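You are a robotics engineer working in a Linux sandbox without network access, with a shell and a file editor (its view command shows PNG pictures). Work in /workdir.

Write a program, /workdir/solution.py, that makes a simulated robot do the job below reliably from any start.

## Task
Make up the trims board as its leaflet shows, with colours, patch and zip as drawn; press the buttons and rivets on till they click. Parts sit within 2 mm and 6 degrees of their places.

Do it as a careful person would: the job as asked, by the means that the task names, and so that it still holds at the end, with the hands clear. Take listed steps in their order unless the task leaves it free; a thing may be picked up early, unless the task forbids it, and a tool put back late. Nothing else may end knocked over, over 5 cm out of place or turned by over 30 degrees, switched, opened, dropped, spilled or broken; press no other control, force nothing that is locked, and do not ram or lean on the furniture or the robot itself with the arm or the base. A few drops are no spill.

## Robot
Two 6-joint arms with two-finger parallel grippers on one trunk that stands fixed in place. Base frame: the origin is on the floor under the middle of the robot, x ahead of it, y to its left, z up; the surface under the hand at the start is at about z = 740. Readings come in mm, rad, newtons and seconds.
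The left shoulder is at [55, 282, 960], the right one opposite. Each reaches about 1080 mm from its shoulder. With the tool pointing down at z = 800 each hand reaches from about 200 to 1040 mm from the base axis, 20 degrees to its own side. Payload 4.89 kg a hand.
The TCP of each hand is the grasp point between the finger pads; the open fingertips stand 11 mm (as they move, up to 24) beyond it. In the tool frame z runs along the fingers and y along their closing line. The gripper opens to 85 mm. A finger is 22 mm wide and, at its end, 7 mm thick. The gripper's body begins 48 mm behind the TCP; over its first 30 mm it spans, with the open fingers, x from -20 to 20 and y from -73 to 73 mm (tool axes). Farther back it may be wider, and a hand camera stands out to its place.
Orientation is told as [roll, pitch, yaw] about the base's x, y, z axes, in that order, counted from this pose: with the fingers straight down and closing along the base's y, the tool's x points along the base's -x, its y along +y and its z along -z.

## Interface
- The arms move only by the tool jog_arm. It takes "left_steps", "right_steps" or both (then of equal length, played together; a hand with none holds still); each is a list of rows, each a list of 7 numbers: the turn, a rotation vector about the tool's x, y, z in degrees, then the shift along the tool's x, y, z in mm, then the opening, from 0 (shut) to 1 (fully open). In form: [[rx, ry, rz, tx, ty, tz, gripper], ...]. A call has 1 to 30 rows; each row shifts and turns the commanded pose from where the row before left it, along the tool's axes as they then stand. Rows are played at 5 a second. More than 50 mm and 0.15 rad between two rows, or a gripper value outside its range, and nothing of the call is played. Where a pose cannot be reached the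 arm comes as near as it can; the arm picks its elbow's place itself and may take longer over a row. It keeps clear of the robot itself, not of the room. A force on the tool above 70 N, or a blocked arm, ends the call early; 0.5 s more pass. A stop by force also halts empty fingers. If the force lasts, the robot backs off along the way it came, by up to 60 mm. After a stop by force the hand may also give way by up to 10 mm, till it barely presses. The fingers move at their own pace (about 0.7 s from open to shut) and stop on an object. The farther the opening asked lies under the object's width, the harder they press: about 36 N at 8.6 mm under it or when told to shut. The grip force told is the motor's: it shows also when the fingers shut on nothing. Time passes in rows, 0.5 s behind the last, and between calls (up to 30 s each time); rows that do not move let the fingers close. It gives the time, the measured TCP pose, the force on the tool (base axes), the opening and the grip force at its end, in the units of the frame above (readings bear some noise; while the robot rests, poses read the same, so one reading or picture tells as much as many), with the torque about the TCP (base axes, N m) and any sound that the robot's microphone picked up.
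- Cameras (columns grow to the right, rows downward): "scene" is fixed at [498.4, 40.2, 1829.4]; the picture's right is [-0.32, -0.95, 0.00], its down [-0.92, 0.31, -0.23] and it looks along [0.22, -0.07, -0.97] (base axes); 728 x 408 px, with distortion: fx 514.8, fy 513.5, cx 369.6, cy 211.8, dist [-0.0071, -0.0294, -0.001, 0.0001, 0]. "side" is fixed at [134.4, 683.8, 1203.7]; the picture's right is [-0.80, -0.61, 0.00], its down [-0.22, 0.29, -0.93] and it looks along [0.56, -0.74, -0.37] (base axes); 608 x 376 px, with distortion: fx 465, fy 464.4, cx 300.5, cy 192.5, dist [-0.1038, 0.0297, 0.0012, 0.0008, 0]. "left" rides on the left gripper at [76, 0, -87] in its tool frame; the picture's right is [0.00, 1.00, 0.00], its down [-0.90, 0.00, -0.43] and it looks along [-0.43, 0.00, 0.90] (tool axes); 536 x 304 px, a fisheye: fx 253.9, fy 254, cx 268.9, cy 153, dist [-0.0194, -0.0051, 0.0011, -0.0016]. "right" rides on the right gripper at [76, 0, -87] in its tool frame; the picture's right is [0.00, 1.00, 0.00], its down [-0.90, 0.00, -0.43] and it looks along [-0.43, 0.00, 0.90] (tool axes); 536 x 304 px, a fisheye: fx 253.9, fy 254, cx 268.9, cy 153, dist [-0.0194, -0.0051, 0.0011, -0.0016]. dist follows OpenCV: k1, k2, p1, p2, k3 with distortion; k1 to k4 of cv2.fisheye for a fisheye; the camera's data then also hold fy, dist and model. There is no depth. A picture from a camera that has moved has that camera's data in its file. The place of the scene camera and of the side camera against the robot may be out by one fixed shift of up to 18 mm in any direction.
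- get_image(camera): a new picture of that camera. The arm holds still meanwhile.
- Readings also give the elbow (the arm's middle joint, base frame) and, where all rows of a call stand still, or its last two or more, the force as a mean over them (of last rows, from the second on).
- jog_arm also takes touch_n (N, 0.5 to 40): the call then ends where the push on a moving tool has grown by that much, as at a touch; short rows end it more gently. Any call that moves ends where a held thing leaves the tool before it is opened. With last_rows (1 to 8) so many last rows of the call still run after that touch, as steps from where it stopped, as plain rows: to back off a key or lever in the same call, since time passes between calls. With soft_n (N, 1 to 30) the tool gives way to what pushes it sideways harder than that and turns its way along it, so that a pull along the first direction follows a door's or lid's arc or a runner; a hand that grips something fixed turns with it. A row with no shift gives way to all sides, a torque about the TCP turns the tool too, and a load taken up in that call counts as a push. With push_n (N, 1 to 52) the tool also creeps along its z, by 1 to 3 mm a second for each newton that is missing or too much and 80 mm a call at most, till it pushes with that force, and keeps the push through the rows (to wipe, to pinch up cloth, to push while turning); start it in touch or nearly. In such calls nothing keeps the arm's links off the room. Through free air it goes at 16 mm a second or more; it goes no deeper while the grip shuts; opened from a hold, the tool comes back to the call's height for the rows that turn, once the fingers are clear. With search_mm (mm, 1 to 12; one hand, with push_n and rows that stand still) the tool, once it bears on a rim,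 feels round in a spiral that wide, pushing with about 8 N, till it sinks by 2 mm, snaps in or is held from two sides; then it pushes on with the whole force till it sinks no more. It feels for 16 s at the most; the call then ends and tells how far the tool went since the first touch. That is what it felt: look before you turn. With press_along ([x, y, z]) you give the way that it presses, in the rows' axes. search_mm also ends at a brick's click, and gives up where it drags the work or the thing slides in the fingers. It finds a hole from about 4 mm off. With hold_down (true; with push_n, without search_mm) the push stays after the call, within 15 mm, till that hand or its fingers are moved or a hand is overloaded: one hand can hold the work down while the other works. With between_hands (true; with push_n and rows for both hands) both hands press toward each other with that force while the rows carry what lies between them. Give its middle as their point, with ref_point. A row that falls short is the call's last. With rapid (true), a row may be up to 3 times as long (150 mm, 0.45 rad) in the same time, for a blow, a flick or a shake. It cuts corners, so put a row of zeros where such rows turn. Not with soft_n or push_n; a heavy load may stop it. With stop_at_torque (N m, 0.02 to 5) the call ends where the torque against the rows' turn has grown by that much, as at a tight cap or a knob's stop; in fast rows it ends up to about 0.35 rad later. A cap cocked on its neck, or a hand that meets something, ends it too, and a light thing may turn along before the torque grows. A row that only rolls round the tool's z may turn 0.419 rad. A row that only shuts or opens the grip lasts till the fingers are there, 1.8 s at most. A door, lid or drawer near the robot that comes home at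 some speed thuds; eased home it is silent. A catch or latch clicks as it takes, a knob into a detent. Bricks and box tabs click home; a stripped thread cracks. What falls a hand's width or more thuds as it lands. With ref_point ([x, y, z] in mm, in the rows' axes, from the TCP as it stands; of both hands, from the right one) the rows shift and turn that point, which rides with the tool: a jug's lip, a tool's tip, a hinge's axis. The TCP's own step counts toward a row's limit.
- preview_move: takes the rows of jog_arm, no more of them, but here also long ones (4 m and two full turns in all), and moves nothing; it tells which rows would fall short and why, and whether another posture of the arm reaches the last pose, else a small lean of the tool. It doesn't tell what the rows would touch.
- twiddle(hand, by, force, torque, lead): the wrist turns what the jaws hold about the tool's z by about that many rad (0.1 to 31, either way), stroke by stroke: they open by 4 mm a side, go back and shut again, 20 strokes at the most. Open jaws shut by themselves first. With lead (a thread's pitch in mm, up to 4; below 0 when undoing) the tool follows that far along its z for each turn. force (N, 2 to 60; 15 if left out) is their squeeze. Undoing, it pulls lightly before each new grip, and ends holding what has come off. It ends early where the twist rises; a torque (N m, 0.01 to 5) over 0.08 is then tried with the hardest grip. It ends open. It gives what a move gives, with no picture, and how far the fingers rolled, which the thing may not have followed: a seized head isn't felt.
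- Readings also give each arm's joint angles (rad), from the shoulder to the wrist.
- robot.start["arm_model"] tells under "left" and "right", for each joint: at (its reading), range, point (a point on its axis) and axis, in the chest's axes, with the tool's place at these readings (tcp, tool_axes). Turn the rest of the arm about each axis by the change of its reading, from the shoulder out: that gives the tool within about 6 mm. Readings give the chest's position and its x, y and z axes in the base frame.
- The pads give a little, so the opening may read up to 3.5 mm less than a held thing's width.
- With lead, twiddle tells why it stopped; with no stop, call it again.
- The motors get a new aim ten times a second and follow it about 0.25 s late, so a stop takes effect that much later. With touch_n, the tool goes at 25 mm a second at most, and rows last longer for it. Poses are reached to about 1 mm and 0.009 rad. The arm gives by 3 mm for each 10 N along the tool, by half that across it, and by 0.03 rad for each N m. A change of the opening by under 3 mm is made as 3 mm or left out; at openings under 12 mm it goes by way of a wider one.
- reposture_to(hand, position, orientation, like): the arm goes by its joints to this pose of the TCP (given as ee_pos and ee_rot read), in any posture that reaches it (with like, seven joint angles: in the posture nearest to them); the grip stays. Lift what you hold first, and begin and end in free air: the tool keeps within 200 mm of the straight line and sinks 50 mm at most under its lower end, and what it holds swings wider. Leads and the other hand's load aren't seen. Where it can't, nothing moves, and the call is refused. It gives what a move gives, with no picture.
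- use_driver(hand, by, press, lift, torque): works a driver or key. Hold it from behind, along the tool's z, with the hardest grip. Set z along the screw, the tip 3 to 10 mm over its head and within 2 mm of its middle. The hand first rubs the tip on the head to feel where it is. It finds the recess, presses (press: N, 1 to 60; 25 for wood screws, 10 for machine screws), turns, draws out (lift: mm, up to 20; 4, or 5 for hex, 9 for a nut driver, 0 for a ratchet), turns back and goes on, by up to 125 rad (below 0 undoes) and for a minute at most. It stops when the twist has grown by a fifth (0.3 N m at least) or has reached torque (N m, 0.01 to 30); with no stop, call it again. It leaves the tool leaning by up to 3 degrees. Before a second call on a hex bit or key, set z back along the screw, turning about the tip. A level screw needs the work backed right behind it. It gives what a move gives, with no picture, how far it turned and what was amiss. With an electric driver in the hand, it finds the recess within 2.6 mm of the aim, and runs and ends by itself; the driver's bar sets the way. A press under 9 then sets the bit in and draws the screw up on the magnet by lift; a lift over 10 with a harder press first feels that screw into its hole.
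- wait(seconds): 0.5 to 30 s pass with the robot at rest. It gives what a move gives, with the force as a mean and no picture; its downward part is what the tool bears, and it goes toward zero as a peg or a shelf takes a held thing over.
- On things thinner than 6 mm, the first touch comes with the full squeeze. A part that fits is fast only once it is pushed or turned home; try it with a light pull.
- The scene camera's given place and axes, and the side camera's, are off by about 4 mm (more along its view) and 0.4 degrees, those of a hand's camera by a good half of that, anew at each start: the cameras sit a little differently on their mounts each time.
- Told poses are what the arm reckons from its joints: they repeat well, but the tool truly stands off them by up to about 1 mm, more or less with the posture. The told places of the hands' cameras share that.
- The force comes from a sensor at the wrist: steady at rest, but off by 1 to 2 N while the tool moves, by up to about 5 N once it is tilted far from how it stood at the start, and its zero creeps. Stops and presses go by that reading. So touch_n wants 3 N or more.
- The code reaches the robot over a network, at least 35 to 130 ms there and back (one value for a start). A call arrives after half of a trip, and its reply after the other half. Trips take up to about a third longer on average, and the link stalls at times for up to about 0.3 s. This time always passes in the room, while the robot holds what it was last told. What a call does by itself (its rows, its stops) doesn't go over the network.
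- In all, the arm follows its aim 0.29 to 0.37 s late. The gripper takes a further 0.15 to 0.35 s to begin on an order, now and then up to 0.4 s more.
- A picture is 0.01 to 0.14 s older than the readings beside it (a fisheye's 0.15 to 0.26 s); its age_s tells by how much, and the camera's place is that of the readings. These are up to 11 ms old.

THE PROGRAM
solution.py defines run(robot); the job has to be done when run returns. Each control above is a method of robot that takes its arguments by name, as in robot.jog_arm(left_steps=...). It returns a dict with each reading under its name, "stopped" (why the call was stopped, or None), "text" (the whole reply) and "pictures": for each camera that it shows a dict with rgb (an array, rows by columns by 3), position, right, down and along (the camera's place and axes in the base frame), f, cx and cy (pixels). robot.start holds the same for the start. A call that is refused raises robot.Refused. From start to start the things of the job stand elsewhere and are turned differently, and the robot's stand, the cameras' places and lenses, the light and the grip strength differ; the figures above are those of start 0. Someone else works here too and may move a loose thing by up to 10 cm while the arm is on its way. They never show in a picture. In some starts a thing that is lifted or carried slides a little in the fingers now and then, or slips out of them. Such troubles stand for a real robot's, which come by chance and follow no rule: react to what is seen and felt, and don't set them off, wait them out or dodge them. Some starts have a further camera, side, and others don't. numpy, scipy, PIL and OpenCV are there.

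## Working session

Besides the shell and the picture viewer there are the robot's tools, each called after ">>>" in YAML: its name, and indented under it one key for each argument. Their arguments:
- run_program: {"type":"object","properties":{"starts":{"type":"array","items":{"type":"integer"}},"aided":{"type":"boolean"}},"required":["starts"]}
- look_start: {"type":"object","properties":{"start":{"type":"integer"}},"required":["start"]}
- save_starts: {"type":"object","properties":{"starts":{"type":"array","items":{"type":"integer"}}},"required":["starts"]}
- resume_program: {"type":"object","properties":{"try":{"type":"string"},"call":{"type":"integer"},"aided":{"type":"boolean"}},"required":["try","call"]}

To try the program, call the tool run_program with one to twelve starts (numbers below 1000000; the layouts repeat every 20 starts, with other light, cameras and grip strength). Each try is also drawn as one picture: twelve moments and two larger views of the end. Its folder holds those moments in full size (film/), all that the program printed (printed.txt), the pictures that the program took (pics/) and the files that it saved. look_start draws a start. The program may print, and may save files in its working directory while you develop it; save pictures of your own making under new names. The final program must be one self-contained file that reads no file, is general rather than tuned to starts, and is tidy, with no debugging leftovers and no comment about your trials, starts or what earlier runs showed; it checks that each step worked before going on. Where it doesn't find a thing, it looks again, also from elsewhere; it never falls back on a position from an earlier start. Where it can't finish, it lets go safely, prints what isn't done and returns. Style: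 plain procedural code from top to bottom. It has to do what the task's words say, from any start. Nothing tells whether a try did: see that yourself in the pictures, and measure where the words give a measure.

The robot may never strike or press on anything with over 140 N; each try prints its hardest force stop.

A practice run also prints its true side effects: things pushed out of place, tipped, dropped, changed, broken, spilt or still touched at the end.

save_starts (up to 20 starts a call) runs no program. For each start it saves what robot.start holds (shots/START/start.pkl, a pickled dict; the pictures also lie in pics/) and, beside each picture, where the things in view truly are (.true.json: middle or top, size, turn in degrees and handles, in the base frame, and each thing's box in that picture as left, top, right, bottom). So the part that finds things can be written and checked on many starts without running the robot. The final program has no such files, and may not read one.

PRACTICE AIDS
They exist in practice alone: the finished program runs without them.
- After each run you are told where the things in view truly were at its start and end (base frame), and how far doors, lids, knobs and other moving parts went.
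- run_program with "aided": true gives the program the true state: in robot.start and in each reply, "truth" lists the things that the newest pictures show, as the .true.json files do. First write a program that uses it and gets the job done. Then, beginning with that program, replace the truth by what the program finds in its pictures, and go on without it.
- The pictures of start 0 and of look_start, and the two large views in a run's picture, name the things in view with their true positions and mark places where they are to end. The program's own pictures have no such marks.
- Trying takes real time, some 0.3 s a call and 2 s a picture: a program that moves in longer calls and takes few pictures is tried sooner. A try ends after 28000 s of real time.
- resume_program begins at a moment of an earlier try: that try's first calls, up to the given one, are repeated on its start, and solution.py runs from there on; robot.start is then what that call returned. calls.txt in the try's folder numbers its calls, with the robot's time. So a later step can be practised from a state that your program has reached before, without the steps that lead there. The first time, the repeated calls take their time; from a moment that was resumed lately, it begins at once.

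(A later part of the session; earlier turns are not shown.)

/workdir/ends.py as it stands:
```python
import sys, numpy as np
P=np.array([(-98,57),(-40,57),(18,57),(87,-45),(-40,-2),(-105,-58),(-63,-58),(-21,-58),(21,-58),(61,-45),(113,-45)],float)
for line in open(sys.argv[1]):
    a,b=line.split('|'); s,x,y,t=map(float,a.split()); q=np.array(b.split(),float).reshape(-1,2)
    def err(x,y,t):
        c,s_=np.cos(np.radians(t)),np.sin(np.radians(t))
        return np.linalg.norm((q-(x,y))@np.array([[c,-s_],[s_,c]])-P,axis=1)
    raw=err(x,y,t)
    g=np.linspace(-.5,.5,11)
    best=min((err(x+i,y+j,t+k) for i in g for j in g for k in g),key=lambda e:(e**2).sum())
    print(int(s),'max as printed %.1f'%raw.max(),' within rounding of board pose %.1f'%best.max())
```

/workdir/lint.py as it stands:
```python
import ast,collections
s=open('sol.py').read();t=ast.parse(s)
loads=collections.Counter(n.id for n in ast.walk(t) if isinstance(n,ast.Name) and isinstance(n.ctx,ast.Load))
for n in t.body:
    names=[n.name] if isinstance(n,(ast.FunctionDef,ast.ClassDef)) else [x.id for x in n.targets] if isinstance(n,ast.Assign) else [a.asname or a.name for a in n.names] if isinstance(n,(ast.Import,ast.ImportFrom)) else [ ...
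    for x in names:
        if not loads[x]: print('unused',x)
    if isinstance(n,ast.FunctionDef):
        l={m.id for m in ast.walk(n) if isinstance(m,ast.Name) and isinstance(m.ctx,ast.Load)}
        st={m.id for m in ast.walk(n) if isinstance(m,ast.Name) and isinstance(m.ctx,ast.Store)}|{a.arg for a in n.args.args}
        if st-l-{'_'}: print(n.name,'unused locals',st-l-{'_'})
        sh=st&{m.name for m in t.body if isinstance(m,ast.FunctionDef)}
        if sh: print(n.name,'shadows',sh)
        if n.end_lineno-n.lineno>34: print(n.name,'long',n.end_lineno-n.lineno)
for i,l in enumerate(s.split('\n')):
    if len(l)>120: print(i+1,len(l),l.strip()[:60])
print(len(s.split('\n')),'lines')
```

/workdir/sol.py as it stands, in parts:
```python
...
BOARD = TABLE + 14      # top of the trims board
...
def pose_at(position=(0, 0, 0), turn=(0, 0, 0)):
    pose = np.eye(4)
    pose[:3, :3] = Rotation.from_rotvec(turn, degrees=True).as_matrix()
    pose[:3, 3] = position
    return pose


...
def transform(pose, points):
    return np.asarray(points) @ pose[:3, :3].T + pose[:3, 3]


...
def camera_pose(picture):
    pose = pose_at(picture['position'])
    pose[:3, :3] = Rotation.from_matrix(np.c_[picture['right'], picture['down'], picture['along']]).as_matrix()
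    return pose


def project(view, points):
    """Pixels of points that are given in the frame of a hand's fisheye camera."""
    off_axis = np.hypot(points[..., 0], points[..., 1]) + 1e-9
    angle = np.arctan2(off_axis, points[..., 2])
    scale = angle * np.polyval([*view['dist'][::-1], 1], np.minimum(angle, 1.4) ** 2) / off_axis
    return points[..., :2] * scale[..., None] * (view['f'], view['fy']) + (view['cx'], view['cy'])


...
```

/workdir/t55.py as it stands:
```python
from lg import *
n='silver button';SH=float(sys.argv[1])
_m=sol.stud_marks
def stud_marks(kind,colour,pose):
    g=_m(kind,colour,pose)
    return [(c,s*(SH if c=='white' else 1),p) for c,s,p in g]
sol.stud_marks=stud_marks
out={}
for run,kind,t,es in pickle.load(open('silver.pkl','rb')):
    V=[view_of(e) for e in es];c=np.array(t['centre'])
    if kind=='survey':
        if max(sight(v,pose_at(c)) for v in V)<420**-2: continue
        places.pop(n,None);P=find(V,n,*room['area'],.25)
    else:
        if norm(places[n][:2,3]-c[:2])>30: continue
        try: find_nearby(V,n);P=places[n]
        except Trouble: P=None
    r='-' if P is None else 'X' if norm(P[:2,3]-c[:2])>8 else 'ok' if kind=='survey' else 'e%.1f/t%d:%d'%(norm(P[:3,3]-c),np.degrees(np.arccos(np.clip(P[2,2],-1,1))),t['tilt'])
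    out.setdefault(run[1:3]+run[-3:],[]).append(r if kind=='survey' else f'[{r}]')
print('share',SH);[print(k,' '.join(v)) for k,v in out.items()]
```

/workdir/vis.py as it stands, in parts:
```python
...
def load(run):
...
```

```bash
cd /workdir && python3 t55.py 1 > /tmp/new55.txt 2>&1; cat /tmp/new55.txt | cut -c1-220 | head -50; cat h_low.py; cat h_quiet.py; cat h_all.py
```

```text
share 1.0
42561 X ok X ok ok ok ok [e0.5/t49:49] ok X ok ok
42559 ok [e0.4/t0:0]
42573 - ok [e0.8/t0:0]
41559 ok ok [e2.9/t0:49] ok [e0.8/t0:0] [e0.6/t0:0] ok [e0.7/t0:0] [e0.3/t0:0]
41557 ok [e0.6/t49:49] - [e0.1/t89:90] [e0.8/t0:0]
41550 ok [e0.4/t0:0]
# practice: zip and spools only; the stub lets spools go on their way, or leaves parts by the front edge
import collections
COUNT=collections.Counter();_travel=travel;_fit=fit
def fit(name,*a,**k):
    if KIND[name] in('zip','spool'): _fit(name,*a,**k)
def check_all(): pass
def edge(p):
    (f,r),(_,l)=room['area'];return min(p[0]-f,p[1]-r,l-p[1])
def travel(hand,goal,gap=None):
    st=hands[hand]
    if not st['load'] or KIND[st['load'][0]]!='spool' or norm(goal[:2,3]-st['aim'][:2,3])<6: return _travel(hand,goal,gap)
    name,hold=st['load'];rng=np.random.default_rng(int(abs(st['pose'][0,3])*100+H['t']*10));goal=within_reach(hand,goal)
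    t0=time.process_time();level=travelling_level(hand,goal)
    say('  carry',H['stack'][-1],'level',level-TABLE,(st['aim']@hold)[:2,3].round(),(goal@hold)[:2,3].round(),'edge %.0f %.0f'%(edge((st['aim']@hold)[:,3]),edge((goal@hold)[:,3])),'cpu %.2f'%(time.process_time()-t0))
    if COUNT[name]>=2 or rng.random()<.4: return _travel(hand,goal,gap)
    COUNT[name]+=1;a,b=raised(hand,st['aim'],level),raised(hand,goal,level);move(hand,a)
    path=path_between(hand,a,b,40)+[b]*3;k=max(0,rng.integers(0,len(path)-3)-2)
    rows=[[*turn_between(np.eye(4),e),*e[:3,3],st['opening'] if i<k else min(1,(grip_width(name,hold)+25)/85)] for i,e in enumerate(inv(p)@q for p,q in zip(path,path[1:]))]
    st['load']=None;st['opening']=rows[-1][-1]
    for i in range(0,len(rows),30): play(hand,rows[i:i+30])
    st['aim']=b;p=(path[min(k+2,len(path)-1)]@hold)[:3,3]
    say('  LET GO',p.round(),'edge %.0f'%edge(p));raise Trouble('practice')
_print=print
def print(*a,**k):
    if k or not str(a[0]).startswith(('Looking again: practice','Not done')): _print(*a,**k)
    elif str(a[0]).startswith('Not done') and ('spool' in a[0] or 'zip' in a[0]): _print(*a)
_print=print
def print(*a,**k):
    if k or not str(a[0]).startswith('Looking again: practice'): _print(*a,**k)
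DROP=set(LEAFLET)
```

```bash
cd /workdir && cat build.py; cat h_drop2.py; mv src src_new && cp -r src_044 src && python3 t55.py 1 | cut -c1-200; rm -r src && mv src_new src && python3 build.py; du -sh runs; df -h . | tail -1
```

```text
import glob,sys
src=''.join(open(f).read() for f in sorted(glob.glob('/workdir/src/[a-z]_*.py'))).rstrip()+'\n'
open('/workdir/sol.py','w').write(src)
if len(sys.argv)>1:
    open('/workdir/solution.py','w').write(src+('' if sys.argv[1]=='final' else '\n\n'+'\n'.join(open(a).read() for a in sys.argv[1:])))
# practice of recovery: the harness itself lets each chosen part go once on its way
_line_up=line_up;DROPPED=set()
def line_up(hand,name):
    if name in DROPPED or name not in DROP: return _line_up(hand,name)
    DROPPED.add(name);st=hands[hand];rng=np.random.default_rng(int(abs(st['pose'][0,3])*100))
    _,turn=plan_placing(hand,name,st['load'][1],obstacles(name));goal=raised(hand,nudged(destination(name)@turn@inv(st['load'][1]),(0,0,75)))
    a=raised(hand,st['aim']);move(hand,a)
    ends=[np.r_[p[:3,3],attitude(hand,p)] for p in (a,goal)];d=norm((ends[1]-ends[0])[:3]);f=min(1,rng.uniform(0,1.15))
    at=lambda f:(lambda q:tool_pose(q[:3],q[5],q[3:5]))(ends[0]+np.clip(f,0,1)*(ends[1]-ends[0]))
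    move(hand,at(f-80/d))
    hold=st['load'][1];st['load']=None
    move(hand,at(f+40/d),gap=open_gap(name,hold),step=int(rng.choice([20,40])),rest=3)
    say('  LET GO');raise Trouble('practice')
_cv=close_views
def close_views(pose):
    v=_cv(pose)
    if 'approach' in H['stack'] and KIND[H['name']] in HEAD and EXTRA:
        H['stack'].append('extra')
        for yaw,aside in((60,-75),(-60,75)):
            p=transform(pose_at(pose[:3,3],(0,0,yaw)),(25,aside,0))
            look_from(nearer_hand(pose),(min(p[0],room['area'][1,0]-20),p[1],CLEAR+25),yaw)
        H['stack'].pop()
    return v
def look_from(hand, position,yaw=0):
    travel(hand, tool_pose(position,yaw), None if hands[hand]['load'] else FULL_GAP)
    return without_load(hand, look(hand))
EXTRA=0
Still running in the background as job /tmp/bash_jobs.1000/bbebbf47f095 (pid 5490).
```

```bash
cd /workdir && cat /tmp/bash_jobs.1000/bbebbf47f095/stdout | tail -12; cat /tmp/bash_jobs.1000/bbebbf47f095/stderr; ps aux --sort=-%cpu | head -5; ls -d src*; nproc
```

```text
    v=_cv(pose)
    if 'approach' in H['stack'] and KIND[H['name']] in HEAD and EXTRA:
        H['stack'].append('extra')
        for yaw,aside in((60,-75),(-60,75)):
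            p=transform(pose_at(pose[:3,3],(0,0,yaw)),(25,aside,0))
            look_from(nearer_hand(pose),(min(p[0],room['area'][1,0]-20),p[1],CLEAR+25),yaw)
        H['stack'].pop()
    return v
def look_from(hand, position,yaw=0):
    travel(hand, tool_pose(position,yaw), None if hands[hand]['load'] else FULL_GAP)
    return without_load(hand, look(hand))
EXTRA=0
USER       PID %CPU %MEM    VSZ   RSS TTY      STAT START   TIME COMMAND
root         1  0.3  0.3  65556 13520 ?        S<Ll Jan03   0:59 /process_api --firecracker-init --addr 0.0.0.0:2024 --max-ws-buffer-size 32768 --block-local-connections --log-vsock-port 5002 --control-vsock-port 5001 --listen-vsock-port 2024 --tcp-readiness-only --auth-required
root      4977  0.3  0.0      0     0 ?        I    00:14   0:09 [kdamond.0]
src
src_019
src_024
src_026
src_029
src_032
src_034
src_043
src_044
src_new
src_v1
2
```

```bash
cd /workdir && cat /tmp/bash_jobs.1000/bbebbf47f095/stdout | tail -9; ls -d src*; diff -q src src_044; python3 build.py harness.py h_drop2.py h_all.py h_quiet.py; python3 lint.py
```

```text
share 1.0
42561 X ok X ok ok ok ok [e0.5/t49:49] ok X ok ok
42559 ok [e0.4/t0:0]
42573 - ok [e0.8/t0:0]
41559 ok ok [e2.9/t0:49] ok [e0.8/t0:0] [e0.6/t0:0] ok [e0.7/t0:0] [e0.3/t0:0]
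41557 ok [e0.6/t49:49] - [e0.1/t89:90] [e0.8/t0:0]
41550 ok [e0.4/t0:0]
3.1G	runs
/dev/vda        252G  4.7G   77G   6% /
src
src_019
src_024
src_026
src_029
src_032
src_034
src_043
src_044
src_v1
Files src/a_head.py and src_044/a_head.py differ
Files src/b_vision.py and src_044/b_vision.py differ
measure long 35
unused run
1638 lines
```

>>> run_program:
  starts: [620,623,631,636]
  aided: true

```text
start 620: the program ran to its end; ended at 2524 s after 1317 calls; force stops 0; side effects: none; picture: runs/045_start620/film.png
truly, at the start (base frame, mm): trims board middle [654.0, -29.0, 761.0], turned 92.0 degrees; sample spool middle [778.0, -370.0, 775.0], turned 149.0 degrees; sample spool middle [671.0, -208.0, 775.0], turned 98.0 degrees; sample spool middle [639.0, -367.0, 755.0], turned 90.0 degrees; waist patch middle [676.0, 242.0, 758.0], turned -106.0 degrees; zip card middle [723.0, -291.0, 761.0], turned -86.0 degrees; tack button middle [774.0, 240.0, 761.0], turned -106.0 degrees; tack button middle [801.0, 337.0, 761.0], turned -106.0 degrees; tack button middle [761.0, 192.0, 761.0], turned -106.0 degrees; tack button middle [788.0, 289.0, 761.0], turned -106.0 degrees; patch rivet middle [710.0, 362.0, 759.0], turned -106.0 degrees; patch rivet middle [698.0, 319.0, 759.0], turned -106.0 degrees; button board middle [728.0, 279.0, 749.0], turned -106.0 degrees; tension bar leaflet middle [1004.0, 195.0, 873.0], turned -90.0 degrees; spool board middle [768.0, -288.0, 750.0], turned -86.0 degrees
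truly, at the end (base frame, mm): trims board middle [654.0, -29.0, 761.0], turned 92.0 degrees; sample spool middle [600.0, -128.0, 781.0], turned -90.0 degrees; sample spool middle [599.0, -71.0, 781.0], turned -106.0 degrees; sample spool middle [597.0, -13.0, 781.0], turned -135.0 degrees; waist patch middle [695.0, 59.0, 755.0], turned 92.0 degrees; zip card middle [658.0, -69.0, 758.0], turned 92.0 degrees; tack button middle [716.0, -132.0, 759.0], turned 179.0 degrees; tack button middle [714.0, -90.0, 759.0], turned -115.0 degrees; tack button middle [713.0, -48.0, 759.0], turned -170.0 degrees; tack button middle [711.0, -6.0, 759.0], turned -60.0 degrees; patch rivet middle [695.0, 86.0, 761.0], turned 175.0 degrees; patch rivet middle [697.0, 34.0, 761.0], turned -54.0 degrees; button board middle [728.0, 279.0, 749.0], turned -106.0 degrees; spool board middle [770.0, -289.0, 750.0], turned -86.0 degrees
Looking again: the right hand lost its part.
Looking again: the right hand lost its part.
Looking again: something is in the way at the patch.
Looking again: the fingers missed the second rivet.
Looking again: the left hand lost its part.
Looking again: the right hand lost its part.
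Looking again: the right hand lost its part.
The trims board is made up.

start 623: the program ran to its end; ended at 2648 s after 1456 calls; force stops 0; side effects: none; picture: runs/045_start623/film.png
truly, at the start (base frame, mm): trims board middle [690.0, -95.0, 761.0], turned 3.0 degrees; sample spool middle [843.0, -271.0, 755.0], turned -34.0 degrees; sample spool middle [864.0, -375.0, 775.0], turned 53.0 degrees; sample spool middle [829.0, -449.0, 775.0], turned 122.0 degrees; waist patch middle [749.0, 85.0, 758.0], turned -79.0 degrees; zip card middle [723.0, -359.0, 761.0], turned -128.0 degrees; tack button middle [837.0, 129.0, 761.0], turned -79.0 degrees; tack button middle [817.0, 227.0, 761.0], turned -79.0 degrees; tack button middle [847.0, 80.0, 761.0], turned -79.0 degrees; tack button middle [827.0, 178.0, 761.0], turned -79.0 degrees; patch rivet middle [724.0, 208.0, 759.0], turned -79.0 degrees; patch rivet middle [733.0, 164.0, 759.0], turned -79.0 degrees; button board middle [778.0, 142.0, 749.0], turned -79.0 degrees; spool board middle [759.0, -387.0, 750.0], turned -128.0 degrees
truly, at the end (base frame, mm): trims board middle [691.0, -95.0, 761.0], turned 3.0 degrees; sample spool middle [590.0, -42.0, 781.0], turned 20.0 degrees; sample spool middle [648.0, -40.0, 781.0], turned -156.0 degrees; sample spool middle [707.0, -38.0, 781.0], turned 124.0 degrees; waist patch middle [779.0, -136.0, 755.0], turned 3.0 degrees; zip card middle [651.0, -99.0, 758.0], turned 3.0 degrees; tack button middle [589.0, -158.0, 759.0], turned 109.0 degrees; tack button middle [631.0, -156.0, 759.0], turned 89.0 degrees; tack button middle [673.0, -154.0, 759.0], turned 66.0 degrees; tack button middle [715.0, -152.0, 759.0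], turned -169.0 degrees; patch rivet middle [806.0, -135.0, 761.0], turned 144.0 degrees; patch rivet middle [754.0, -137.0, 761.0], turned -122.0 degrees; spool board middle [759.0, -387.0, 750.0], turned -128.0 degrees
Looking again: the fingers missed the patch.
Looking again: the fingers missed the patch.
Looking again: the left hand lost its part.
Looking again: the red button cannot be taken straight.
Looking again: the left hand lost its part.
Looking again: the left hand lost its part.
The trims board is made up.

start 631: the program ran to its end; ended at 1939 s after 1075 calls; force stops 0; side effects: none; picture: runs/045_start631/film.png
truly, at the start (base frame, mm): trims board middle [693.0, 31.0, 761.0], turned -112.0 degrees; sample spool middle [583.0, -273.0, 755.0], turned -90.0 degrees; sample spool middle [586.0, -167.0, 755.0], turned -94.0 degrees; sample spool middle [820.0, -356.0, 775.0], turned -162.0 degrees; waist patch middle [646.0, 287.0, 758.0], turned -89.0 degrees; zip card middle [687.0, -271.0, 761.0], turned -87.0 degrees; tack button middle [740.0, 313.0, 761.0], turned -89.0 degrees; tack button middle [739.0, 413.0, 761.0], turned -89.0 degrees; tack button middle [741.0, 263.0, 761.0], turned -89.0 degrees; tack button middle [739.0, 363.0, 761.0], turned -89.0 degrees; patch rivet middle [644.0, 412.0, 759.0], turned -89.0 degrees; patch rivet middle [644.0, 367.0, 759.0], turned -89.0 degrees; button board middle [685.0, 337.0, 749.0], turned -89.0 degrees; spool board middle [732.0, -268.0, 750.0], turned -87.0 degrees; trims board leaflet middle [954.0, -195.0, 873.0], turned -90.0 degrees; tension bar leaflet middle [954.0, 245.0, 873.0], turned -90.0 degrees
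truly, at the end (base frame, mm): trims board middle [693.0, 31.0, 761.0], turned -112.0 degrees; sample spool middle [782.0, 100.0, 781.0], turned -131.0 degrees; sample spool middle [761.0, 46.0, 781.0], turned -171.0 degrees; sample spool middle [739.0, -7.0, 781.0], turned -132.0 degrees; waist patch middle [618.0, -34.0, 755.0], turned -112.0 degrees; zip card middle [705.0, 68.0, 758.0], turned -112.0 degrees; tack button middle [679.0, 150.0, 759.0], turned 78.0 degrees; tack button middle [663.0, 111.0, 759.0], turned -168.0 degrees; tack button middle [647.0, 72.0, 759.0], turned 37.0 degrees; tack button middle [631.0, 33.0, 759.0], turned 150.0 degrees; patch rivet middle [629.0, -9.0, 761.0], turned 155.0 degrees; patch rivet middle [609.0, -57.0, 761.0], turned -42.0 degrees; button board middle [685.0, 337.0, 749.0], turned -89.0 degrees; spool board middle [732.0, -268.0, 750.0], turned -87.0 degrees
Looking again: the left hand lost its part.
Looking again: the left hand lost its part.
The trims board is made up.

start 636: the program ran to its end; ended at 2058 s after 1114 calls; force stops 0; side effects: none; picture: runs/045_start636/film.png
truly, at the start (base frame, mm): trims board middle [660.0, -22.0, 761.0], turned -107.0 degrees; sample spool middle [587.0, -302.0, 755.0], turned -85.0 degrees; sample spool middle [733.0, -292.0, 775.0], turned -50.0 degrees; sample spool middle [820.0, -305.0, 775.0], turned 18.0 degrees; waist patch middle [665.0, 224.0, 758.0], turned -87.0 degrees; zip card middle [679.0, -306.0, 761.0], turned -85.0 degrees; tack button middle [758.0, 254.0, 761.0], turned -87.0 degrees; tack button middle [753.0, 354.0, 761.0], turned -87.0 degrees; tack button middle [761.0, 204.0, 761.0], turned -87.0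 degrees; tack button middle [756.0, 304.0, 761.0], turned -87.0 degrees; patch rivet middle [658.0, 349.0, 759.0], turned -87.0 degrees; patch rivet middle [660.0, 304.0, 759.0], turned -87.0 degrees; spool board middle [724.0, -302.0, 750.0], turned -85.0 degrees; button board middle [702.0, 276.0, 749.0], turned -87.0 degrees; trims board leaflet middle [954.0, -245.0, 873.0], turned -90.0 degrees; tension bar leaflet middle [954.0, 195.0, 873.0], turned -90.0 degrees
truly, at the end (base frame, mm): trims board middle [660.0, -22.0, 761.0], turned -107.0 degrees; sample spool middle [743.0, 55.0, 781.0], turned -12.0 degrees; sample spool middle [726.0, 0.0, 781.0], turned -95.0 degrees; sample spool middle [709.0, -56.0, 781.0], turned -60.0 degrees; waist patch middle [591.0, -91.0, 755.0], turned -107.0 degrees; zip card middle [670.0, 18.0, 758.0], turned -108.0 degrees; tack button middle [635.0, 96.0, 759.0], turned -54.0 degrees; tack button middle [623.0, 56.0, 759.0], turned 147.0 degrees; tack button middle [610.0, 15.0, 759.0], turned 119.0 degrees; tack button middle [598.0, -25.0, 759.0], turned -131.0 degrees; patch rivet middle [583.0, -116.0, 761.0], turned -154.0 degrees; patch rivet middle [598.0, -67.0, 761.0], turned 136.0 degrees; button board middle [702.0, 276.0, 749.0], turned -87.0 degrees; spool board middle [724.0, -301.0, 750.0], turned -85.0 degrees
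Looking again: the left hand lost its part.
Looking again: the left hand lost its part.
Looking again: the left hand lost its part.
The trims board is made up.
```

```bash
cd /workdir && python3 build.py final && cp solution.py final_046.py && cp -r src src_046 && python3 lint.py; awk 'length>120' solution.py | wc -l; grep -n "truth\|open(\|pickle\|imwrite" solution.py
```

```text
measure long 35
unused run
1638 lines
0
```

>>> run_program:
  starts: [810,811,812,813,814,815,816,817,818,819]

```text
start 810: the program ran to its end; ended at 910 s after 473 calls; force stops 0; side effects: none; picture: runs/046_start810/film.png
truly, at the start (base frame, mm): trims board middle [598.0, 40.0, 761.0], turned -2.0 degrees; sample spool middle [535.0, -265.0, 755.0], turned 95.0 degrees; sample spool middle [708.0, -203.0, 775.0], turned -111.0 degrees; sample spool middle [605.0, -124.0, 755.0], turned 173.0 degrees; waist patch middle [579.0, 246.0, 758.0], turned -91.0 degrees; zip card middle [641.0, -266.0, 761.0], turned -96.0 degrees; tack button middle [674.0, 269.0, 761.0], turned -91.0 degrees; tack button middle [677.0, 369.0, 761.0], turned -91.0 degrees; tack button middle [673.0, 219.0, 761.0], turned -91.0 degrees; tack button middle [675.0, 319.0, 761.0], turned -91.0 degrees; patch rivet middle [582.0, 371.0, 759.0], turned -91.0 degrees; patch rivet middle [581.0, 326.0, 759.0], turned -91.0 degrees; spool board middle [686.0, -271.0, 750.0], turned -96.0 degrees; button board middle [620.0, 295.0, 749.0], turned -91.0 degrees; trims board leaflet middle [911.0, -208.0, 873.0], turned -90.0 degrees; tension bar leaflet middle [904.0, 245.0, 873.0], turned -90.0 degrees
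truly, at the end (base frame, mm): trims board middle [599.0, 40.0, 761.0], turned -2.0 degrees; sample spool middle [503.0, 100.0, 781.0], turned 57.0 degrees; sample spool middle [560.0, 98.0, 781.0], turned 19.0 degrees; sample spool middle [619.0, 97.0, 781.0], turned -17.0 degrees; waist patch middle [684.0, -7.0, 755.0], turned -2.0 degrees; zip card middle [559.0, 39.0, 758.0], turned -2.0 degrees; tack button middle [492.0, -14.0, 759.0], turned 126.0 degrees; tack button middle [534.0, -16.0, 759.0], turned 117.0 degrees; tack button middle [576.0, -17.0, 759.0], turned 127.0 degrees; tack button middle [618.0, -18.0, 759.0], turned -123.0 degrees; patch rivet middle [710.0, -8.0, 761.0], turned -126.0 degrees; patch rivet middle [658.0, -7.0, 761.0], turned -124.0 degrees; button board middle [620.0, 295.0, 749.0], turned -91.0 degrees; spool board middle [686.0, -271.0, 750.0], turned -96.0 degrees
Looking again: the left hand lost its part.
Looking again: the left hand lost its part.
The trims board is made up.

start 811: the program ran to its end; ended at 901 s after 494 calls; force stops 0; side effects: none; picture: runs/046_start811/film.png
truly, at the start (base frame, mm): trims board middle [693.0, 31.0, 761.0], turned -112.0 degrees; sample spool middle [583.0, -273.0, 755.0], turned -90.0 degrees; sample spool middle [586.0, -167.0, 755.0], turned -94.0 degrees; sample spool middle [820.0, -356.0, 775.0], turned -162.0 degrees; waist patch middle [646.0, 287.0, 758.0], turned -89.0 degrees; zip card middle [687.0, -271.0, 761.0], turned -87.0 degrees; tack button middle [740.0, 313.0, 761.0], turned -89.0 degrees; tack button middle [739.0, 413.0, 761.0], turned -89.0 degrees; tack button middle [741.0, 263.0, 761.0], turned -89.0 degrees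; tack button middle [739.0, 363.0, 761.0], turned -89.0 degrees; patch rivet middle [644.0, 412.0, 759.0], turned -89.0 degrees; patch rivet middle [644.0, 367.0, 759.0], turned -89.0 degrees; button board middle [685.0, 337.0, 749.0], turned -89.0 degrees; spool board middle [732.0, -268.0, 750.0], turned -87.0 degrees
truly, at the end (base frame, mm): trims board middle [692.0, 30.0, 761.0], turned -112.0 degrees; sample spool middle [782.0, 100.0, 781.0], turned 130.0 degrees; sample spool middle [760.0, 46.0, 781.0], turned 152.0 degrees; sample spool middle [739.0, -8.0, 781.0], turned 136.0 degrees; waist patch middle [618.0, -34.0, 755.0], turned -112.0 degrees; zip card middle [706.0, 68.0, 758.0], turned -112.0 degrees; tack button middle [678.0, 149.0, 759.0], turned -1.0 degrees; tack button middle [662.0, 110.0, 759.0], turned 19.0 degrees; tack button middle [646.0, 71.0, 759.0], turned 18.0 degrees; tack button middle [631.0, 32.0, 759.0], turned 142.0 degrees; patch rivet middle [608.0, -58.0, 761.0], turned 171.0 degrees; patch rivet middle [628.0, -10.0, 761.0], turned 129.0 degrees; button board middle [685.0, 337.0, 749.0], turned -89.0 degrees; spool board middle [732.0, -268.0, 750.0], turned -87.0 degrees
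Looking again: the right hand lost its part.
Looking again: the fingers missed the zip.
The trims board is made up.

start 812: the program ran to its end; ended at 853 s after 483 calls; force stops 0; side effects: none; picture: runs/046_start812/film.png
truly, at the start (base frame, mm): trims board middle [806.0, -17.0, 761.0], turned 87.0 degrees; sample spool middle [921.0, -430.0, 755.0], turned 6.0 degrees; sample spool middle [861.0, -214.0, 775.0], turned -84.0 degrees; sample spool middle [726.0, -296.0, 775.0], turned 83.0 degrees; waist patch middle [722.0, 221.0, 758.0], turned -101.0 degrees; zip card middle [773.0, -289.0, 761.0], turned -84.0 degrees; tack button middle [820.0, 226.0, 761.0], turned -101.0 degrees; tack button middle [840.0, 324.0, 761.0], turned -101.0 degrees; tack button middle [810.0, 177.0, 761.0], turned -101.0 degrees; tack button middle [830.0, 275.0, 761.0], turned -101.0 degrees; patch rivet middle [747.0, 343.0, 759.0], turned -101.0 degrees; patch rivet middle [738.0, 299.0, 759.0], turned -101.0 degrees; spool board middle [818.0, -284.0, 750.0], turned -84.0 degrees; button board middle [771.0, 262.0, 749.0], turned -101.0 degrees
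truly, at the end (base frame, mm): trims board middle [809.0, -14.0, 761.0], turned 87.0 degrees; sample spool middle [747.0, -108.0, 781.0], turned -123.0 degrees; sample spool middle [749.0, -50.0, 781.0], turned 143.0 degrees; sample spool middle [753.0, 8.0, 781.0], turned -140.0 degrees; waist patch middle [858.0, 70.0, 755.0], turned 87.0 degrees; zip card middle [809.0, -54.0, 758.0], turned 87.0 degrees; tack button middle [861.0, -122.0, 759.0], turned -154.0 degrees; tack button middle [863.0, -80.0, 759.0], turned -4.0 degrees; tack button middle [865.0, -38.0, 759.0], turned -155.0 degrees; tack button middle [868.0, 4.0, 759.0], turned -24.0 degrees; patch rivet middle [857.0, 45.0, 761.0], turned -55.0 degrees; patch rivet middle [860.0, 97.0, 761.0], turned 3.0 degrees
Looking again: the first rivet does not go on.
The trims board is made up.

start 813: the program ran to its end; ended at 693 s after 387 calls; force stops 0; side effects: none; picture: runs/046_start813/film.png
truly, at the start (base frame, mm): trims board middle [562.0, 74.0, 761.0], turned -23.0 degrees; sample spool middle [701.0, -313.0, 775.0], turned 164.0 degrees; sample spool middle [623.0, -111.0, 755.0], turned 3.0 degrees; sample spool middle [569.0, -129.0, 767.0], turned -25.0 degrees; waist patch middle [615.0, 300.0, 758.0], turned -84.0 degrees; zip card middle [568.0, -254.0, 761.0], turned -88.0 degrees; tack button middle [707.0, 335.0, 761.0], turned -84.0 degrees; tack button middle [696.0, 434.0, 761.0], turned -84.0 degrees; tack button middle [712.0, 285.0, 761.0], turned -84.0 degrees; tack button middle [702.0, 384.0, 761.0], turned -84.0 degrees; patch rivet middle [602.0, 424.0, 759.0], turned -84.0 degrees; patch rivet middle [607.0, 379.0, 759.0], turned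 -84.0 degrees; spool board middle [613.0, -252.0, 750.0], turned -88.0 degrees; button board middle [650.0, 354.0, 749.0], turned -84.0 degrees; trims board leaflet middle [909.0, -150.0, 873.0], turned -91.0 degrees
truly, at the end (base frame, mm): trims board middle [563.0, 75.0, 761.0], turned -23.0 degrees; sample spool middle [495.0, 165.0, 781.0], turned -80.0 degrees; sample spool middle [548.0, 142.0, 781.0], turned 178.0 degrees; sample spool middle [602.0, 120.0, 781.0], turned 2.0 degrees; waist patch middle [626.0, -1.0, 755.0], turned -23.0 degrees; zip card middle [524.0, 88.0, 758.0], turned -23.0 degrees; tack button middle [443.0, 62.0, 759.0], turned 113.0 degrees; tack button middle [482.0, 46.0, 759.0], turned 113.0 degrees; tack button middle [521.0, 29.0, 759.0], turned 113.0 degrees; tack button middle [559.0, 13.0, 759.0], turned -137.0 degrees; patch rivet middle [601.0, 9.0, 761.0], turned -136.0 degrees; patch rivet middle [649.0, -11.0, 761.0], turned -116.0 degrees; button board middle [650.0, 354.0, 749.0], turned -84.0 degrees; spool board middle [613.0, -252.0, 750.0], turned -88.0 degrees
The trims board is made up.

start 814: the program ran to its end; ended at 691 s after 393 calls; force stops 0; side effects: none; picture: runs/046_start814/film.png
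truly, at the start (base frame, mm): trims board middle [677.0, -30.0, 761.0], turned -178.0 degrees; sample spool middle [824.0, -338.0, 775.0], turned 175.0 degrees; sample spool middle [636.0, -165.0, 755.0], turned -178.0 degrees; sample spool middle [766.0, -450.0, 755.0], turned 9.0 degrees; waist patch middle [666.0, 207.0, 758.0], turned -98.0 degrees; zip card middle [685.0, -300.0, 761.0], turned -90.0 degrees; tack button middle [764.0, 218.0, 761.0], turned -98.0 degrees; tack button middle [778.0, 317.0, 761.0], turned -98.0 degrees; tack button middle [756.0, 168.0, 761.0], turned -98.0 degrees; tack button middle [771.0, 267.0, 761.0], turned -98.0 degrees; patch rivet middle [684.0, 331.0, 759.0], turned -98.0 degrees; patch rivet middle [678.0, 286.0, 759.0], turned -98.0 degrees; spool board middle [730.0, -300.0, 750.0], turned -90.0 degrees; button board middle [713.0, 251.0, 749.0], turned -98.0 degrees; trims board leaflet middle [954.0, -245.0, 873.0], turned -90.0 degrees; tension bar leaflet middle [954.0, 195.0, 873.0], turned -90.0 degrees
truly, at the end (base frame, mm): trims board middle [678.0, -31.0, 761.0], turned -178.0 degrees; sample spool middle [778.0, -83.0, 781.0], turned 158.0 degrees; sample spool middle [720.0, -86.0, 781.0], turned -166.0 degrees; sample spool middle [662.0, -88.0, 781.0], turned -148.0 degrees; waist patch middle [590.0, 11.0, 755.0], turned -178.0 degrees; zip card middle [718.0, -27.0, 758.0], turned -178.0 degrees; tack button middle [781.0, 31.0, 759.0], turned -76.0 degrees; tack button middle [739.0, 30.0, 759.0], turned -56.0 degrees; tack button middle [697.0, 28.0, 759.0], turned -57.0 degrees; tack button middle [655.0, 27.0, 759.0], turned -56.0 degrees; patch rivet middle [563.0, 10.0, 761.0],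 turned 24.0 degrees; patch rivet middle [615.0, 12.0, 761.0], turned 34.0 degrees; spool board middle [730.0, -300.0, 750.0], turned -90.0 degrees; button board middle [713.0, 251.0, 749.0], turned -98.0 degrees
The trims board is made up.

start 815: the program ran to its end; ended at 677 s after 390 calls; force stops 0; side effects: none; picture: runs/046_start815/film.png
truly, at the start (base frame, mm): trims board middle [727.0, -65.0, 761.0], turned 171.0 degrees; sample spool middle [838.0, -441.0, 775.0], turned 135.0 degrees; sample spool middle [752.0, -203.0, 755.0], turned -172.0 degrees; sample spool middle [646.0, -371.0, 755.0], turned -85.0 degrees; waist patch middle [730.0, 140.0, 758.0], turned -94.0 degrees; zip card middle [735.0, -350.0, 761.0], turned -90.0 degrees; tack button middle [826.0, 158.0, 761.0], turned -94.0 degrees; tack button middle [833.0, 258.0, 761.0], turned -94.0 degrees; tack button middle [823.0, 108.0, 761.0], turned -94.0 degrees; tack button middle [830.0, 208.0, 761.0], turned -94.0 degrees; patch rivet middle [739.0, 264.0, 759.0], turned -94.0 degrees; patch rivet middle [735.0, 219.0, 759.0], turned -94.0 degrees; spool board middle [780.0, -350.0, 750.0], turned -90.0 degrees; button board middle [773.0, 187.0, 749.0], turned -94.0 degrees
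truly, at the end (base frame, mm): trims board middle [727.0, -65.0, 761.0], turned 171.0 degrees; sample spool middle [815.0, -138.0, 781.0], turned 106.0 degrees; sample spool middle [757.0, -128.0, 781.0], turned 3.0 degrees; sample spool middle [700.0, -118.0, 781.0], turned 56.0 degrees; waist patch middle [649.0, -7.0, 755.0], turned 171.0 degrees; zip card middle [767.0, -70.0, 758.0], turned 171.0 degrees; tack button middle [840.0, -25.0, 759.0], turned -84.0 degrees; tack button middle [799.0, -18.0, 759.0], turned -64.0 degrees; tack button middle [757.0, -11.0, 759.0], turned -63.0 degrees; tack button middle [716.0, -5.0, 759.0], turned -63.0 degrees; patch rivet middle [623.0, -2.0, 761.0], turned 37.0 degrees; patch rivet middle [674.0, -11.0, 761.0], turned 36.0 degrees; spool board middle [780.0, -350.0, 750.0], turned -90.0 degrees
The trims board is made up.

start 816: the program ran to its end; ended at 754 s after 426 calls; force stops 0; side effects: none; picture: runs/046_start816/film.png
truly, at the start (base frame, mm): trims board middle [660.0, -22.0, 761.0], turned -107.0 degrees; sample spool middle [587.0, -302.0, 755.0], turned -85.0 degrees; sample spool middle [733.0, -292.0, 775.0], turned -50.0 degrees; sample spool middle [820.0, -305.0, 775.0], turned 18.0 degrees; waist patch middle [665.0, 224.0, 758.0], turned -87.0 degrees; zip card middle [679.0, -306.0, 761.0], turned -85.0 degrees; tack button middle [758.0, 254.0, 761.0], turned -87.0 degrees; tack button middle [753.0, 354.0, 761.0], turned -87.0 degrees; tack button middle [761.0, 204.0, 761.0], turned -87.0 degrees; tack button middle [756.0, 304.0, 761.0], turned -87.0 degrees; patch rivet middle [658.0, 349.0, 759.0], turned -87.0 degrees; patch rivet middle [660.0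, 304.0, 759.0], turned -87.0 degrees; spool board middle [724.0, -302.0, 750.0], turned -85.0 degrees; button board middle [702.0, 276.0, 749.0], turned -87.0 degrees; trims board leaflet middle [954.0, -245.0, 873.0], turned -90.0 degrees; tension bar leaflet middle [954.0, 195.0, 873.0], turned -90.0 degrees
truly, at the end (base frame, mm): trims board middle [660.0, -22.0, 761.0], turned -107.0 degrees; sample spool middle [744.0, 55.0, 781.0], turned -97.0 degrees; sample spool middle [726.0, -1.0, 781.0], turned -20.0 degrees; sample spool middle [709.0, -55.0, 781.0], turned 5.0 degrees; waist patch middle [591.0, -91.0, 755.0], turned -107.0 degrees; zip card middle [670.0, 17.0, 758.0], turned -107.0 degrees; tack button middle [635.0, 96.0, 759.0], turned 6.0 degrees; tack button middle [623.0, 55.0, 759.0], turned 31.0 degrees; tack button middle [611.0, 15.0, 759.0], turned 25.0 degrees; tack button middle [598.0, -25.0, 759.0], turned 136.0 degrees; patch rivet middle [599.0, -67.0, 761.0], turned 136.0 degrees; patch rivet middle [584.0, -117.0, 761.0], turned 156.0 degrees; button board middle [702.0, 276.0, 749.0], turned -87.0 degrees; spool board middle [724.0, -302.0, 750.0], turned -85.0 degrees
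Looking again: the right hand lost its part.
The trims board is made up.

start 817: the program ran to its end; ended at 725 s after 419 calls; force stops 0; side effects: none; picture: runs/046_start817/film.png
truly, at the start (base frame, mm): trims board middle [803.0, 32.0, 761.0], turned -166.0 degrees; sample spool middle [879.0, -396.0, 755.0], turned 165.0 degrees; sample spool middle [949.0, -112.0, 755.0], turned -4.0 degrees; sample spool middle [898.0, -223.0, 775.0], turned 131.0 degrees; waist patch middle [778.0, 254.0, 758.0], turned -100.0 degrees; zip card middle [799.0, -237.0, 761.0], turned -99.0 degrees; tack button middle [876.0, 263.0, 761.0], turned -100.0 degrees; tack button middle [893.0, 361.0, 761.0], turned -100.0 degrees; tack button middle [868.0, 213.0, 761.0], turned -100.0 degrees; tack button middle [885.0, 312.0, 761.0], turned -100.0 degrees; patch rivet middle [799.0, 377.0, 759.0], turned -100.0 degrees; patch rivet middle [792.0, 332.0, 759.0], turned -100.0 degrees; spool board middle [844.0, -244.0, 750.0], turned -99.0 degrees; button board middle [826.0, 296.0, 749.0], turned -100.0 degrees
truly, at the end (base frame, mm): trims board middle [803.0, 32.0, 761.0], turned -166.0 degrees; sample spool middle [912.0, 1.0, 781.0], turned -89.0 degrees; sample spool middle [856.0, -13.0, 781.0], turned -179.0 degrees; sample spool middle [800.0, -27.0, 781.0], turned 15.0 degrees; waist patch middle [708.0, 55.0, 755.0], turned -166.0 degrees; zip card middle [841.0, 44.0, 758.0], turned -166.0 degrees; tack button middle [891.0, 114.0, 759.0], turned -66.0 degrees; tack button middle [850.0, 104.0, 759.0], turned -46.0 degrees; tack button middle [809.0, 93.0, 759.0], turned -46.0 degrees; tack button middle [769.0, 83.0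, 759.0], turned -46.0 degrees; patch rivet middle [683.0, 48.0, 761.0], turned 85.0 degrees; patch rivet middle [733.0, 61.0, 761.0], turned 35.0 degrees
The trims board is made up.

start 818: the program ran to its end; ended at 913 s after 515 calls; force stops 0; side effects: none; picture: runs/046_start818/film.png
truly, at the start (base frame, mm): trims board middle [649.0, -64.0, 761.0], turned -99.0 degrees; sample spool middle [591.0, -364.0, 755.0], turned 96.0 degrees; sample spool middle [772.0, -223.0, 755.0], turned -175.0 degrees; sample spool middle [770.0, -460.0, 775.0], turned 76.0 degrees; waist patch middle [625.0, 161.0, 758.0], turned -97.0 degrees; zip card middle [682.0, -370.0, 761.0], turned -87.0 degrees; tack button middle [723.0, 174.0, 761.0], turned -97.0 degrees; tack button middle [735.0, 273.0, 761.0], turned -97.0 degrees; tack button middle [716.0, 124.0, 761.0], turned -97.0 degrees; tack button middle [729.0, 224.0, 761.0], turned -97.0 degrees; patch rivet middle [640.0, 285.0, 759.0], turned -97.0 degrees; patch rivet middle [635.0, 240.0, 759.0], turned -97.0 degrees; button board middle [671.0, 206.0, 749.0], turned -97.0 degrees; spool board middle [726.0, -368.0, 750.0], turned -87.0 degrees; tension bar leaflet middle [954.0, 145.0, 873.0], turned -90.0 degrees; trims board leaflet middle [954.0, -314.0, 873.0], turned -90.0 degrees
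truly, at the end (base frame, mm): trims board middle [648.0, -65.0, 761.0], turned -99.0 degrees; sample spool middle [720.0, 23.0, 781.0], turned -52.0 degrees; sample spool middle [711.0, -34.0, 781.0], turned 127.0 degrees; sample spool middle [701.0, -92.0, 781.0], turned -99.0 degrees; waist patch middle [590.0, -144.0, 755.0], turned -98.0 degrees; zip card middle [652.0, -26.0, 758.0], turned -99.0 degrees; tack button middle [606.0, 47.0, 759.0], turned 4.0 degrees; tack button middle [600.0, 6.0, 759.0], turned 26.0 degrees; tack button middle [594.0, -36.0, 759.0], turned 24.0 degrees; tack button middle [587.0, -77.0, 759.0], turned 131.0 degrees; patch rivet middle [594.0, -119.0, 761.0], turned 134.0 degrees; patch rivet middle [586.0, -170.0, 761.0], turned -70.0 degrees; spool board middle [726.0, -368.0, 750.0], turned -87.0 degrees; button board middle [671.0, 205.0, 749.0], turned -97.0 degrees
Looking again: the left hand lost its part.
Looking again: the right hand lost its part.
The trims board is made up.

start 819: the program ran to its end; ended at 697 s after 403 calls; force stops 0; side effects: none; picture: runs/046_start819/film.png
truly, at the start (base frame, mm): trims board middle [670.0, -35.0, 761.0], turned 87.0 degrees; sample spool middle [586.0, -351.0, 755.0], turned -86.0 degrees; sample spool middle [585.0, -232.0, 755.0], turned -95.0 degrees; sample spool middle [781.0, -305.0, 775.0], turned -93.0 degrees; waist patch middle [661.0, 205.0, 758.0], turned -71.0 degrees; zip card middle [686.0, -301.0, 761.0], turned -93.0 degrees; tack button middle [743.0, 259.0, 761.0], turned -71.0 degrees; tack button middle [711.0, 354.0, 761.0], turned -71.0 degrees; tack button middle [759.0, 212.0, 761.0], turned -71.0 degrees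; tack button middle [727.0, 307.0, 761.0], turned -71.0 degrees; patch rivet middle [621.0, 324.0, 759.0], turned -71.0 degrees; patch rivet middle [636.0, 281.0, 759.0], turned -71.0 degrees; button board middle [683.0, 266.0, 749.0], turned -71.0 degrees; spool board middle [731.0, -303.0, 750.0], turned -93.0 degrees
truly, at the end (base frame, mm): trims board middle [670.0, -35.0, 761.0], turned 87.0 degrees; sample spool middle [607.0, -129.0, 781.0], turned -27.0 degrees; sample spool middle [611.0, -71.0, 781.0], turned -36.0 degrees; sample spool middle [615.0, -13.0, 781.0], turned 44.0 degrees; waist patch middle [720.0, 49.0, 755.0], turned 87.0 degrees; zip card middle [669.0, -75.0, 758.0], turned 87.0 degrees; tack button middle [722.0, -143.0, 759.0], turned -125.0 degrees; tack button middle [724.0, -101.0, 759.0], turned -125.0 degrees; tack button middle [727.0, -59.0, 759.0], turned -125.0 degrees; tack button middle [729.0, -17.0, 759.0], turned -16.0 degrees; patch rivet middle [722.0, 75.0, 761.0], turned -15.0 degrees; patch rivet middle [719.0, 24.0, 761.0], turned -33.0 degrees; button board middle [683.0, 266.0, 749.0], turned -71.0 degrees; spool board middle [731.0, -303.0, 750.0], turned -93.0 degrees
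The trims board is made up.
```

```bash
cd /workdir && cat > ends046.txt <<'EOF'
810 599 40 -2 | 503 100 560 98 619 97 684 -7 559 39 492 -14 534 -16 576 -17 618 -18 658 -7 710 -8
811 692 30 -112 | 782 100 760 46 739 -8 618 -34 706 68 678 149 662 110 646 71 631 32 628 -10 608 -58
812 809 -14 87 | 747 -108 749 -50 753 8 858 70 809 -54 861 -122 863 -80 865 -38 868 4 857 45 860 97
813 563 75 -23 | 495 165 548 142 602 120 626 -1 524 88 443 62 482 46 521 29 559 13 601 9 649 -11
814 678 -31 -178 | 778 -83 720 -86 662 -88 590 11 718 -27 781 31 739 30 697 28 655 27 615 12 563 10
815 727 -65 171 | 815 -138 757 -128 700 -118 649 -7 767 -70 840 -25 799 -18 757 -11 716 -5 674 -11 623 -2
816 660 -22 -107 | 744 55 726 -1 709 -55 591 -91 670 17 635 96 623 55 611 15 598 -25 599 -67 584 -117
817 803 32 -166 | 912 1 856 -13 800 -27 708 55 841 44 891 114 850 104 809 93 769 83 733 61 683 48
818 648 -65 -99 | 720 23 711 -34 701 -92 590 -144 652 -26 606 47 600 6 594 -36 587 -77 594 -119 586 -170
819 670 -35 87 | 607 -129 611 -71 615 -13 720 49 669 -75 722 -143 724 -101 727 -59 729 -17 719 24 722 75
EOF
python3 ends.py ends046.txt; ls runs/046_start812 runs/046_start812/film; for s in 810 811 812 813 814 815 816 817 818 819; do echo -n "$s clicks: "; grep -ci click runs/046_start$s/calls.txt; done; tail -3 runs/046_start812/calls.txt | cut -c1-300
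```

```text
810 max as printed 1.1  within rounding of board pose 0.7
811 max as printed 0.9  within rounding of board pose 0.6
812 max as printed 1.4  within rounding of board pose 0.9
813 max as printed 1.6  within rounding of board pose 1.0
814 max as printed 1.5  within rounding of board pose 0.7
815 max as printed 1.4  within rounding of board pose 0.8
816 max as printed 1.2  within rounding of board pose 0.8
817 max as printed 0.9  within rounding of board pose 0.7
818 max as printed 1.4  within rounding of board pose 0.8
819 max as printed 1.4  within rounding of board pose 0.7
runs/046_start812:
calls.txt
film
film.png
pics
printed.txt
solution.py

runs/046_start812/film:
00_0s.png
01_42s.png
02_75s.png
03_116s.png
04_164s.png
05_205s.png
06_288s.png
07_356s.png
08_490s.png
09_671s.png
10_748s.png
11_853s.png
810 clicks: 0
811 clicks: 0
812 clicks: 0
813 clicks: 0
814 clicks: 0
815 clicks: 0
816 clicks: 0
817 clicks: 0
818 clicks: 0
819 clicks: 0
481 848.0 s get_image
482 849.2 s jog_arm
483 852.7 s jog_arm
```

View /workdir/runs/046_start812/film.png

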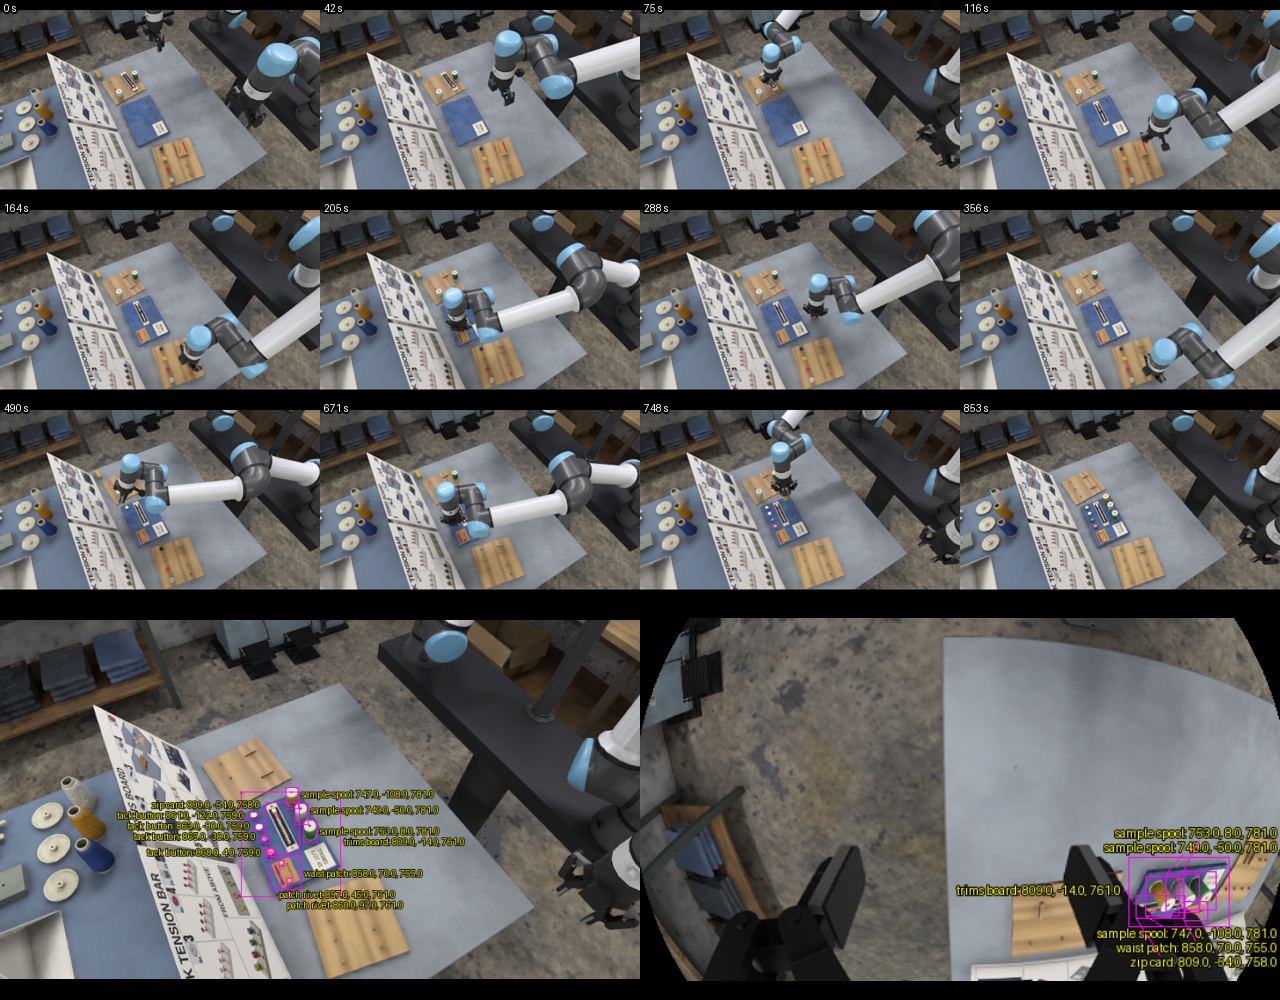

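```bash
cd /workdir && ls runs/046_start812/pics | tail -8; ls runs/046_start812/pics | wc -l; cat runs/046_start812/pics/$(ls runs/046_start812/pics | grep json | tail -1) | head -c 600; grep -l "warpPersp\|remap" *.py
```

```text
526_right.json
526_right.png
529_right.json
529_right.png
531_right.json
531_right.png
533_right.json
533_right.png
202
{"position": [709.0, -53.5, 938.5], "right": [-0.0001, 1.0, 0.0006], "down": [0.9032, -0.0002, 0.4294], "along": [0.4294, 0.0006, -0.9032], "f": 253.9, "cx": 268.9, "cy": 153.0, "fy": 254.0, "dist": [-0.0194, -0.0051, 0.0011, -0.0016], "model": "fisheye", "age_s": 0.221}t14.py
t50.py
vis.py
```

```bash
cd /workdir && cat > endview.py <<'EOF'
import sys,glob,json
from sol import *
run,f=sys.argv[1:3];tiles=[]
for line in open(f):
    s,x,y,t=map(float,line.split('|')[0].split());j=sorted(glob.glob(f'runs/{run}_start{int(s)}/pics/*.json'),key=lambda p:int(p.split('/')[-1].split('_')[0]))[-1]
    v=json.load(open(j));im=cv2.imread(j[:-4]+'png');B=pose_at((x,y,BOARD+3),(0,0,t))
    X,Y=np.meshgrid(np.arange(-160,160,1.),np.arange(125,-110,-1.))
    uv=project(v,transform(inv(camera_pose(v))@B,np.stack([X,Y,0*X],-1))).astype(np.float32)
    o=cv2.remap(im,uv[...,0],uv[...,1],cv2.INTER_CUBIC);cv2.putText(o,str(int(s)),(270,16),0,.55,(0,255,255),2);tiles.append(o)
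tiles+=[0*tiles[0]]*(-len(tiles)%4)
cv2.imwrite(f'v/ends{run}.png',np.vstack([np.hstack(tiles[i:i+4]) for i in range(0,len(tiles),4)]))
EOF
python3 endview.py 046 ends046.txt
```

```text
(no output)
```

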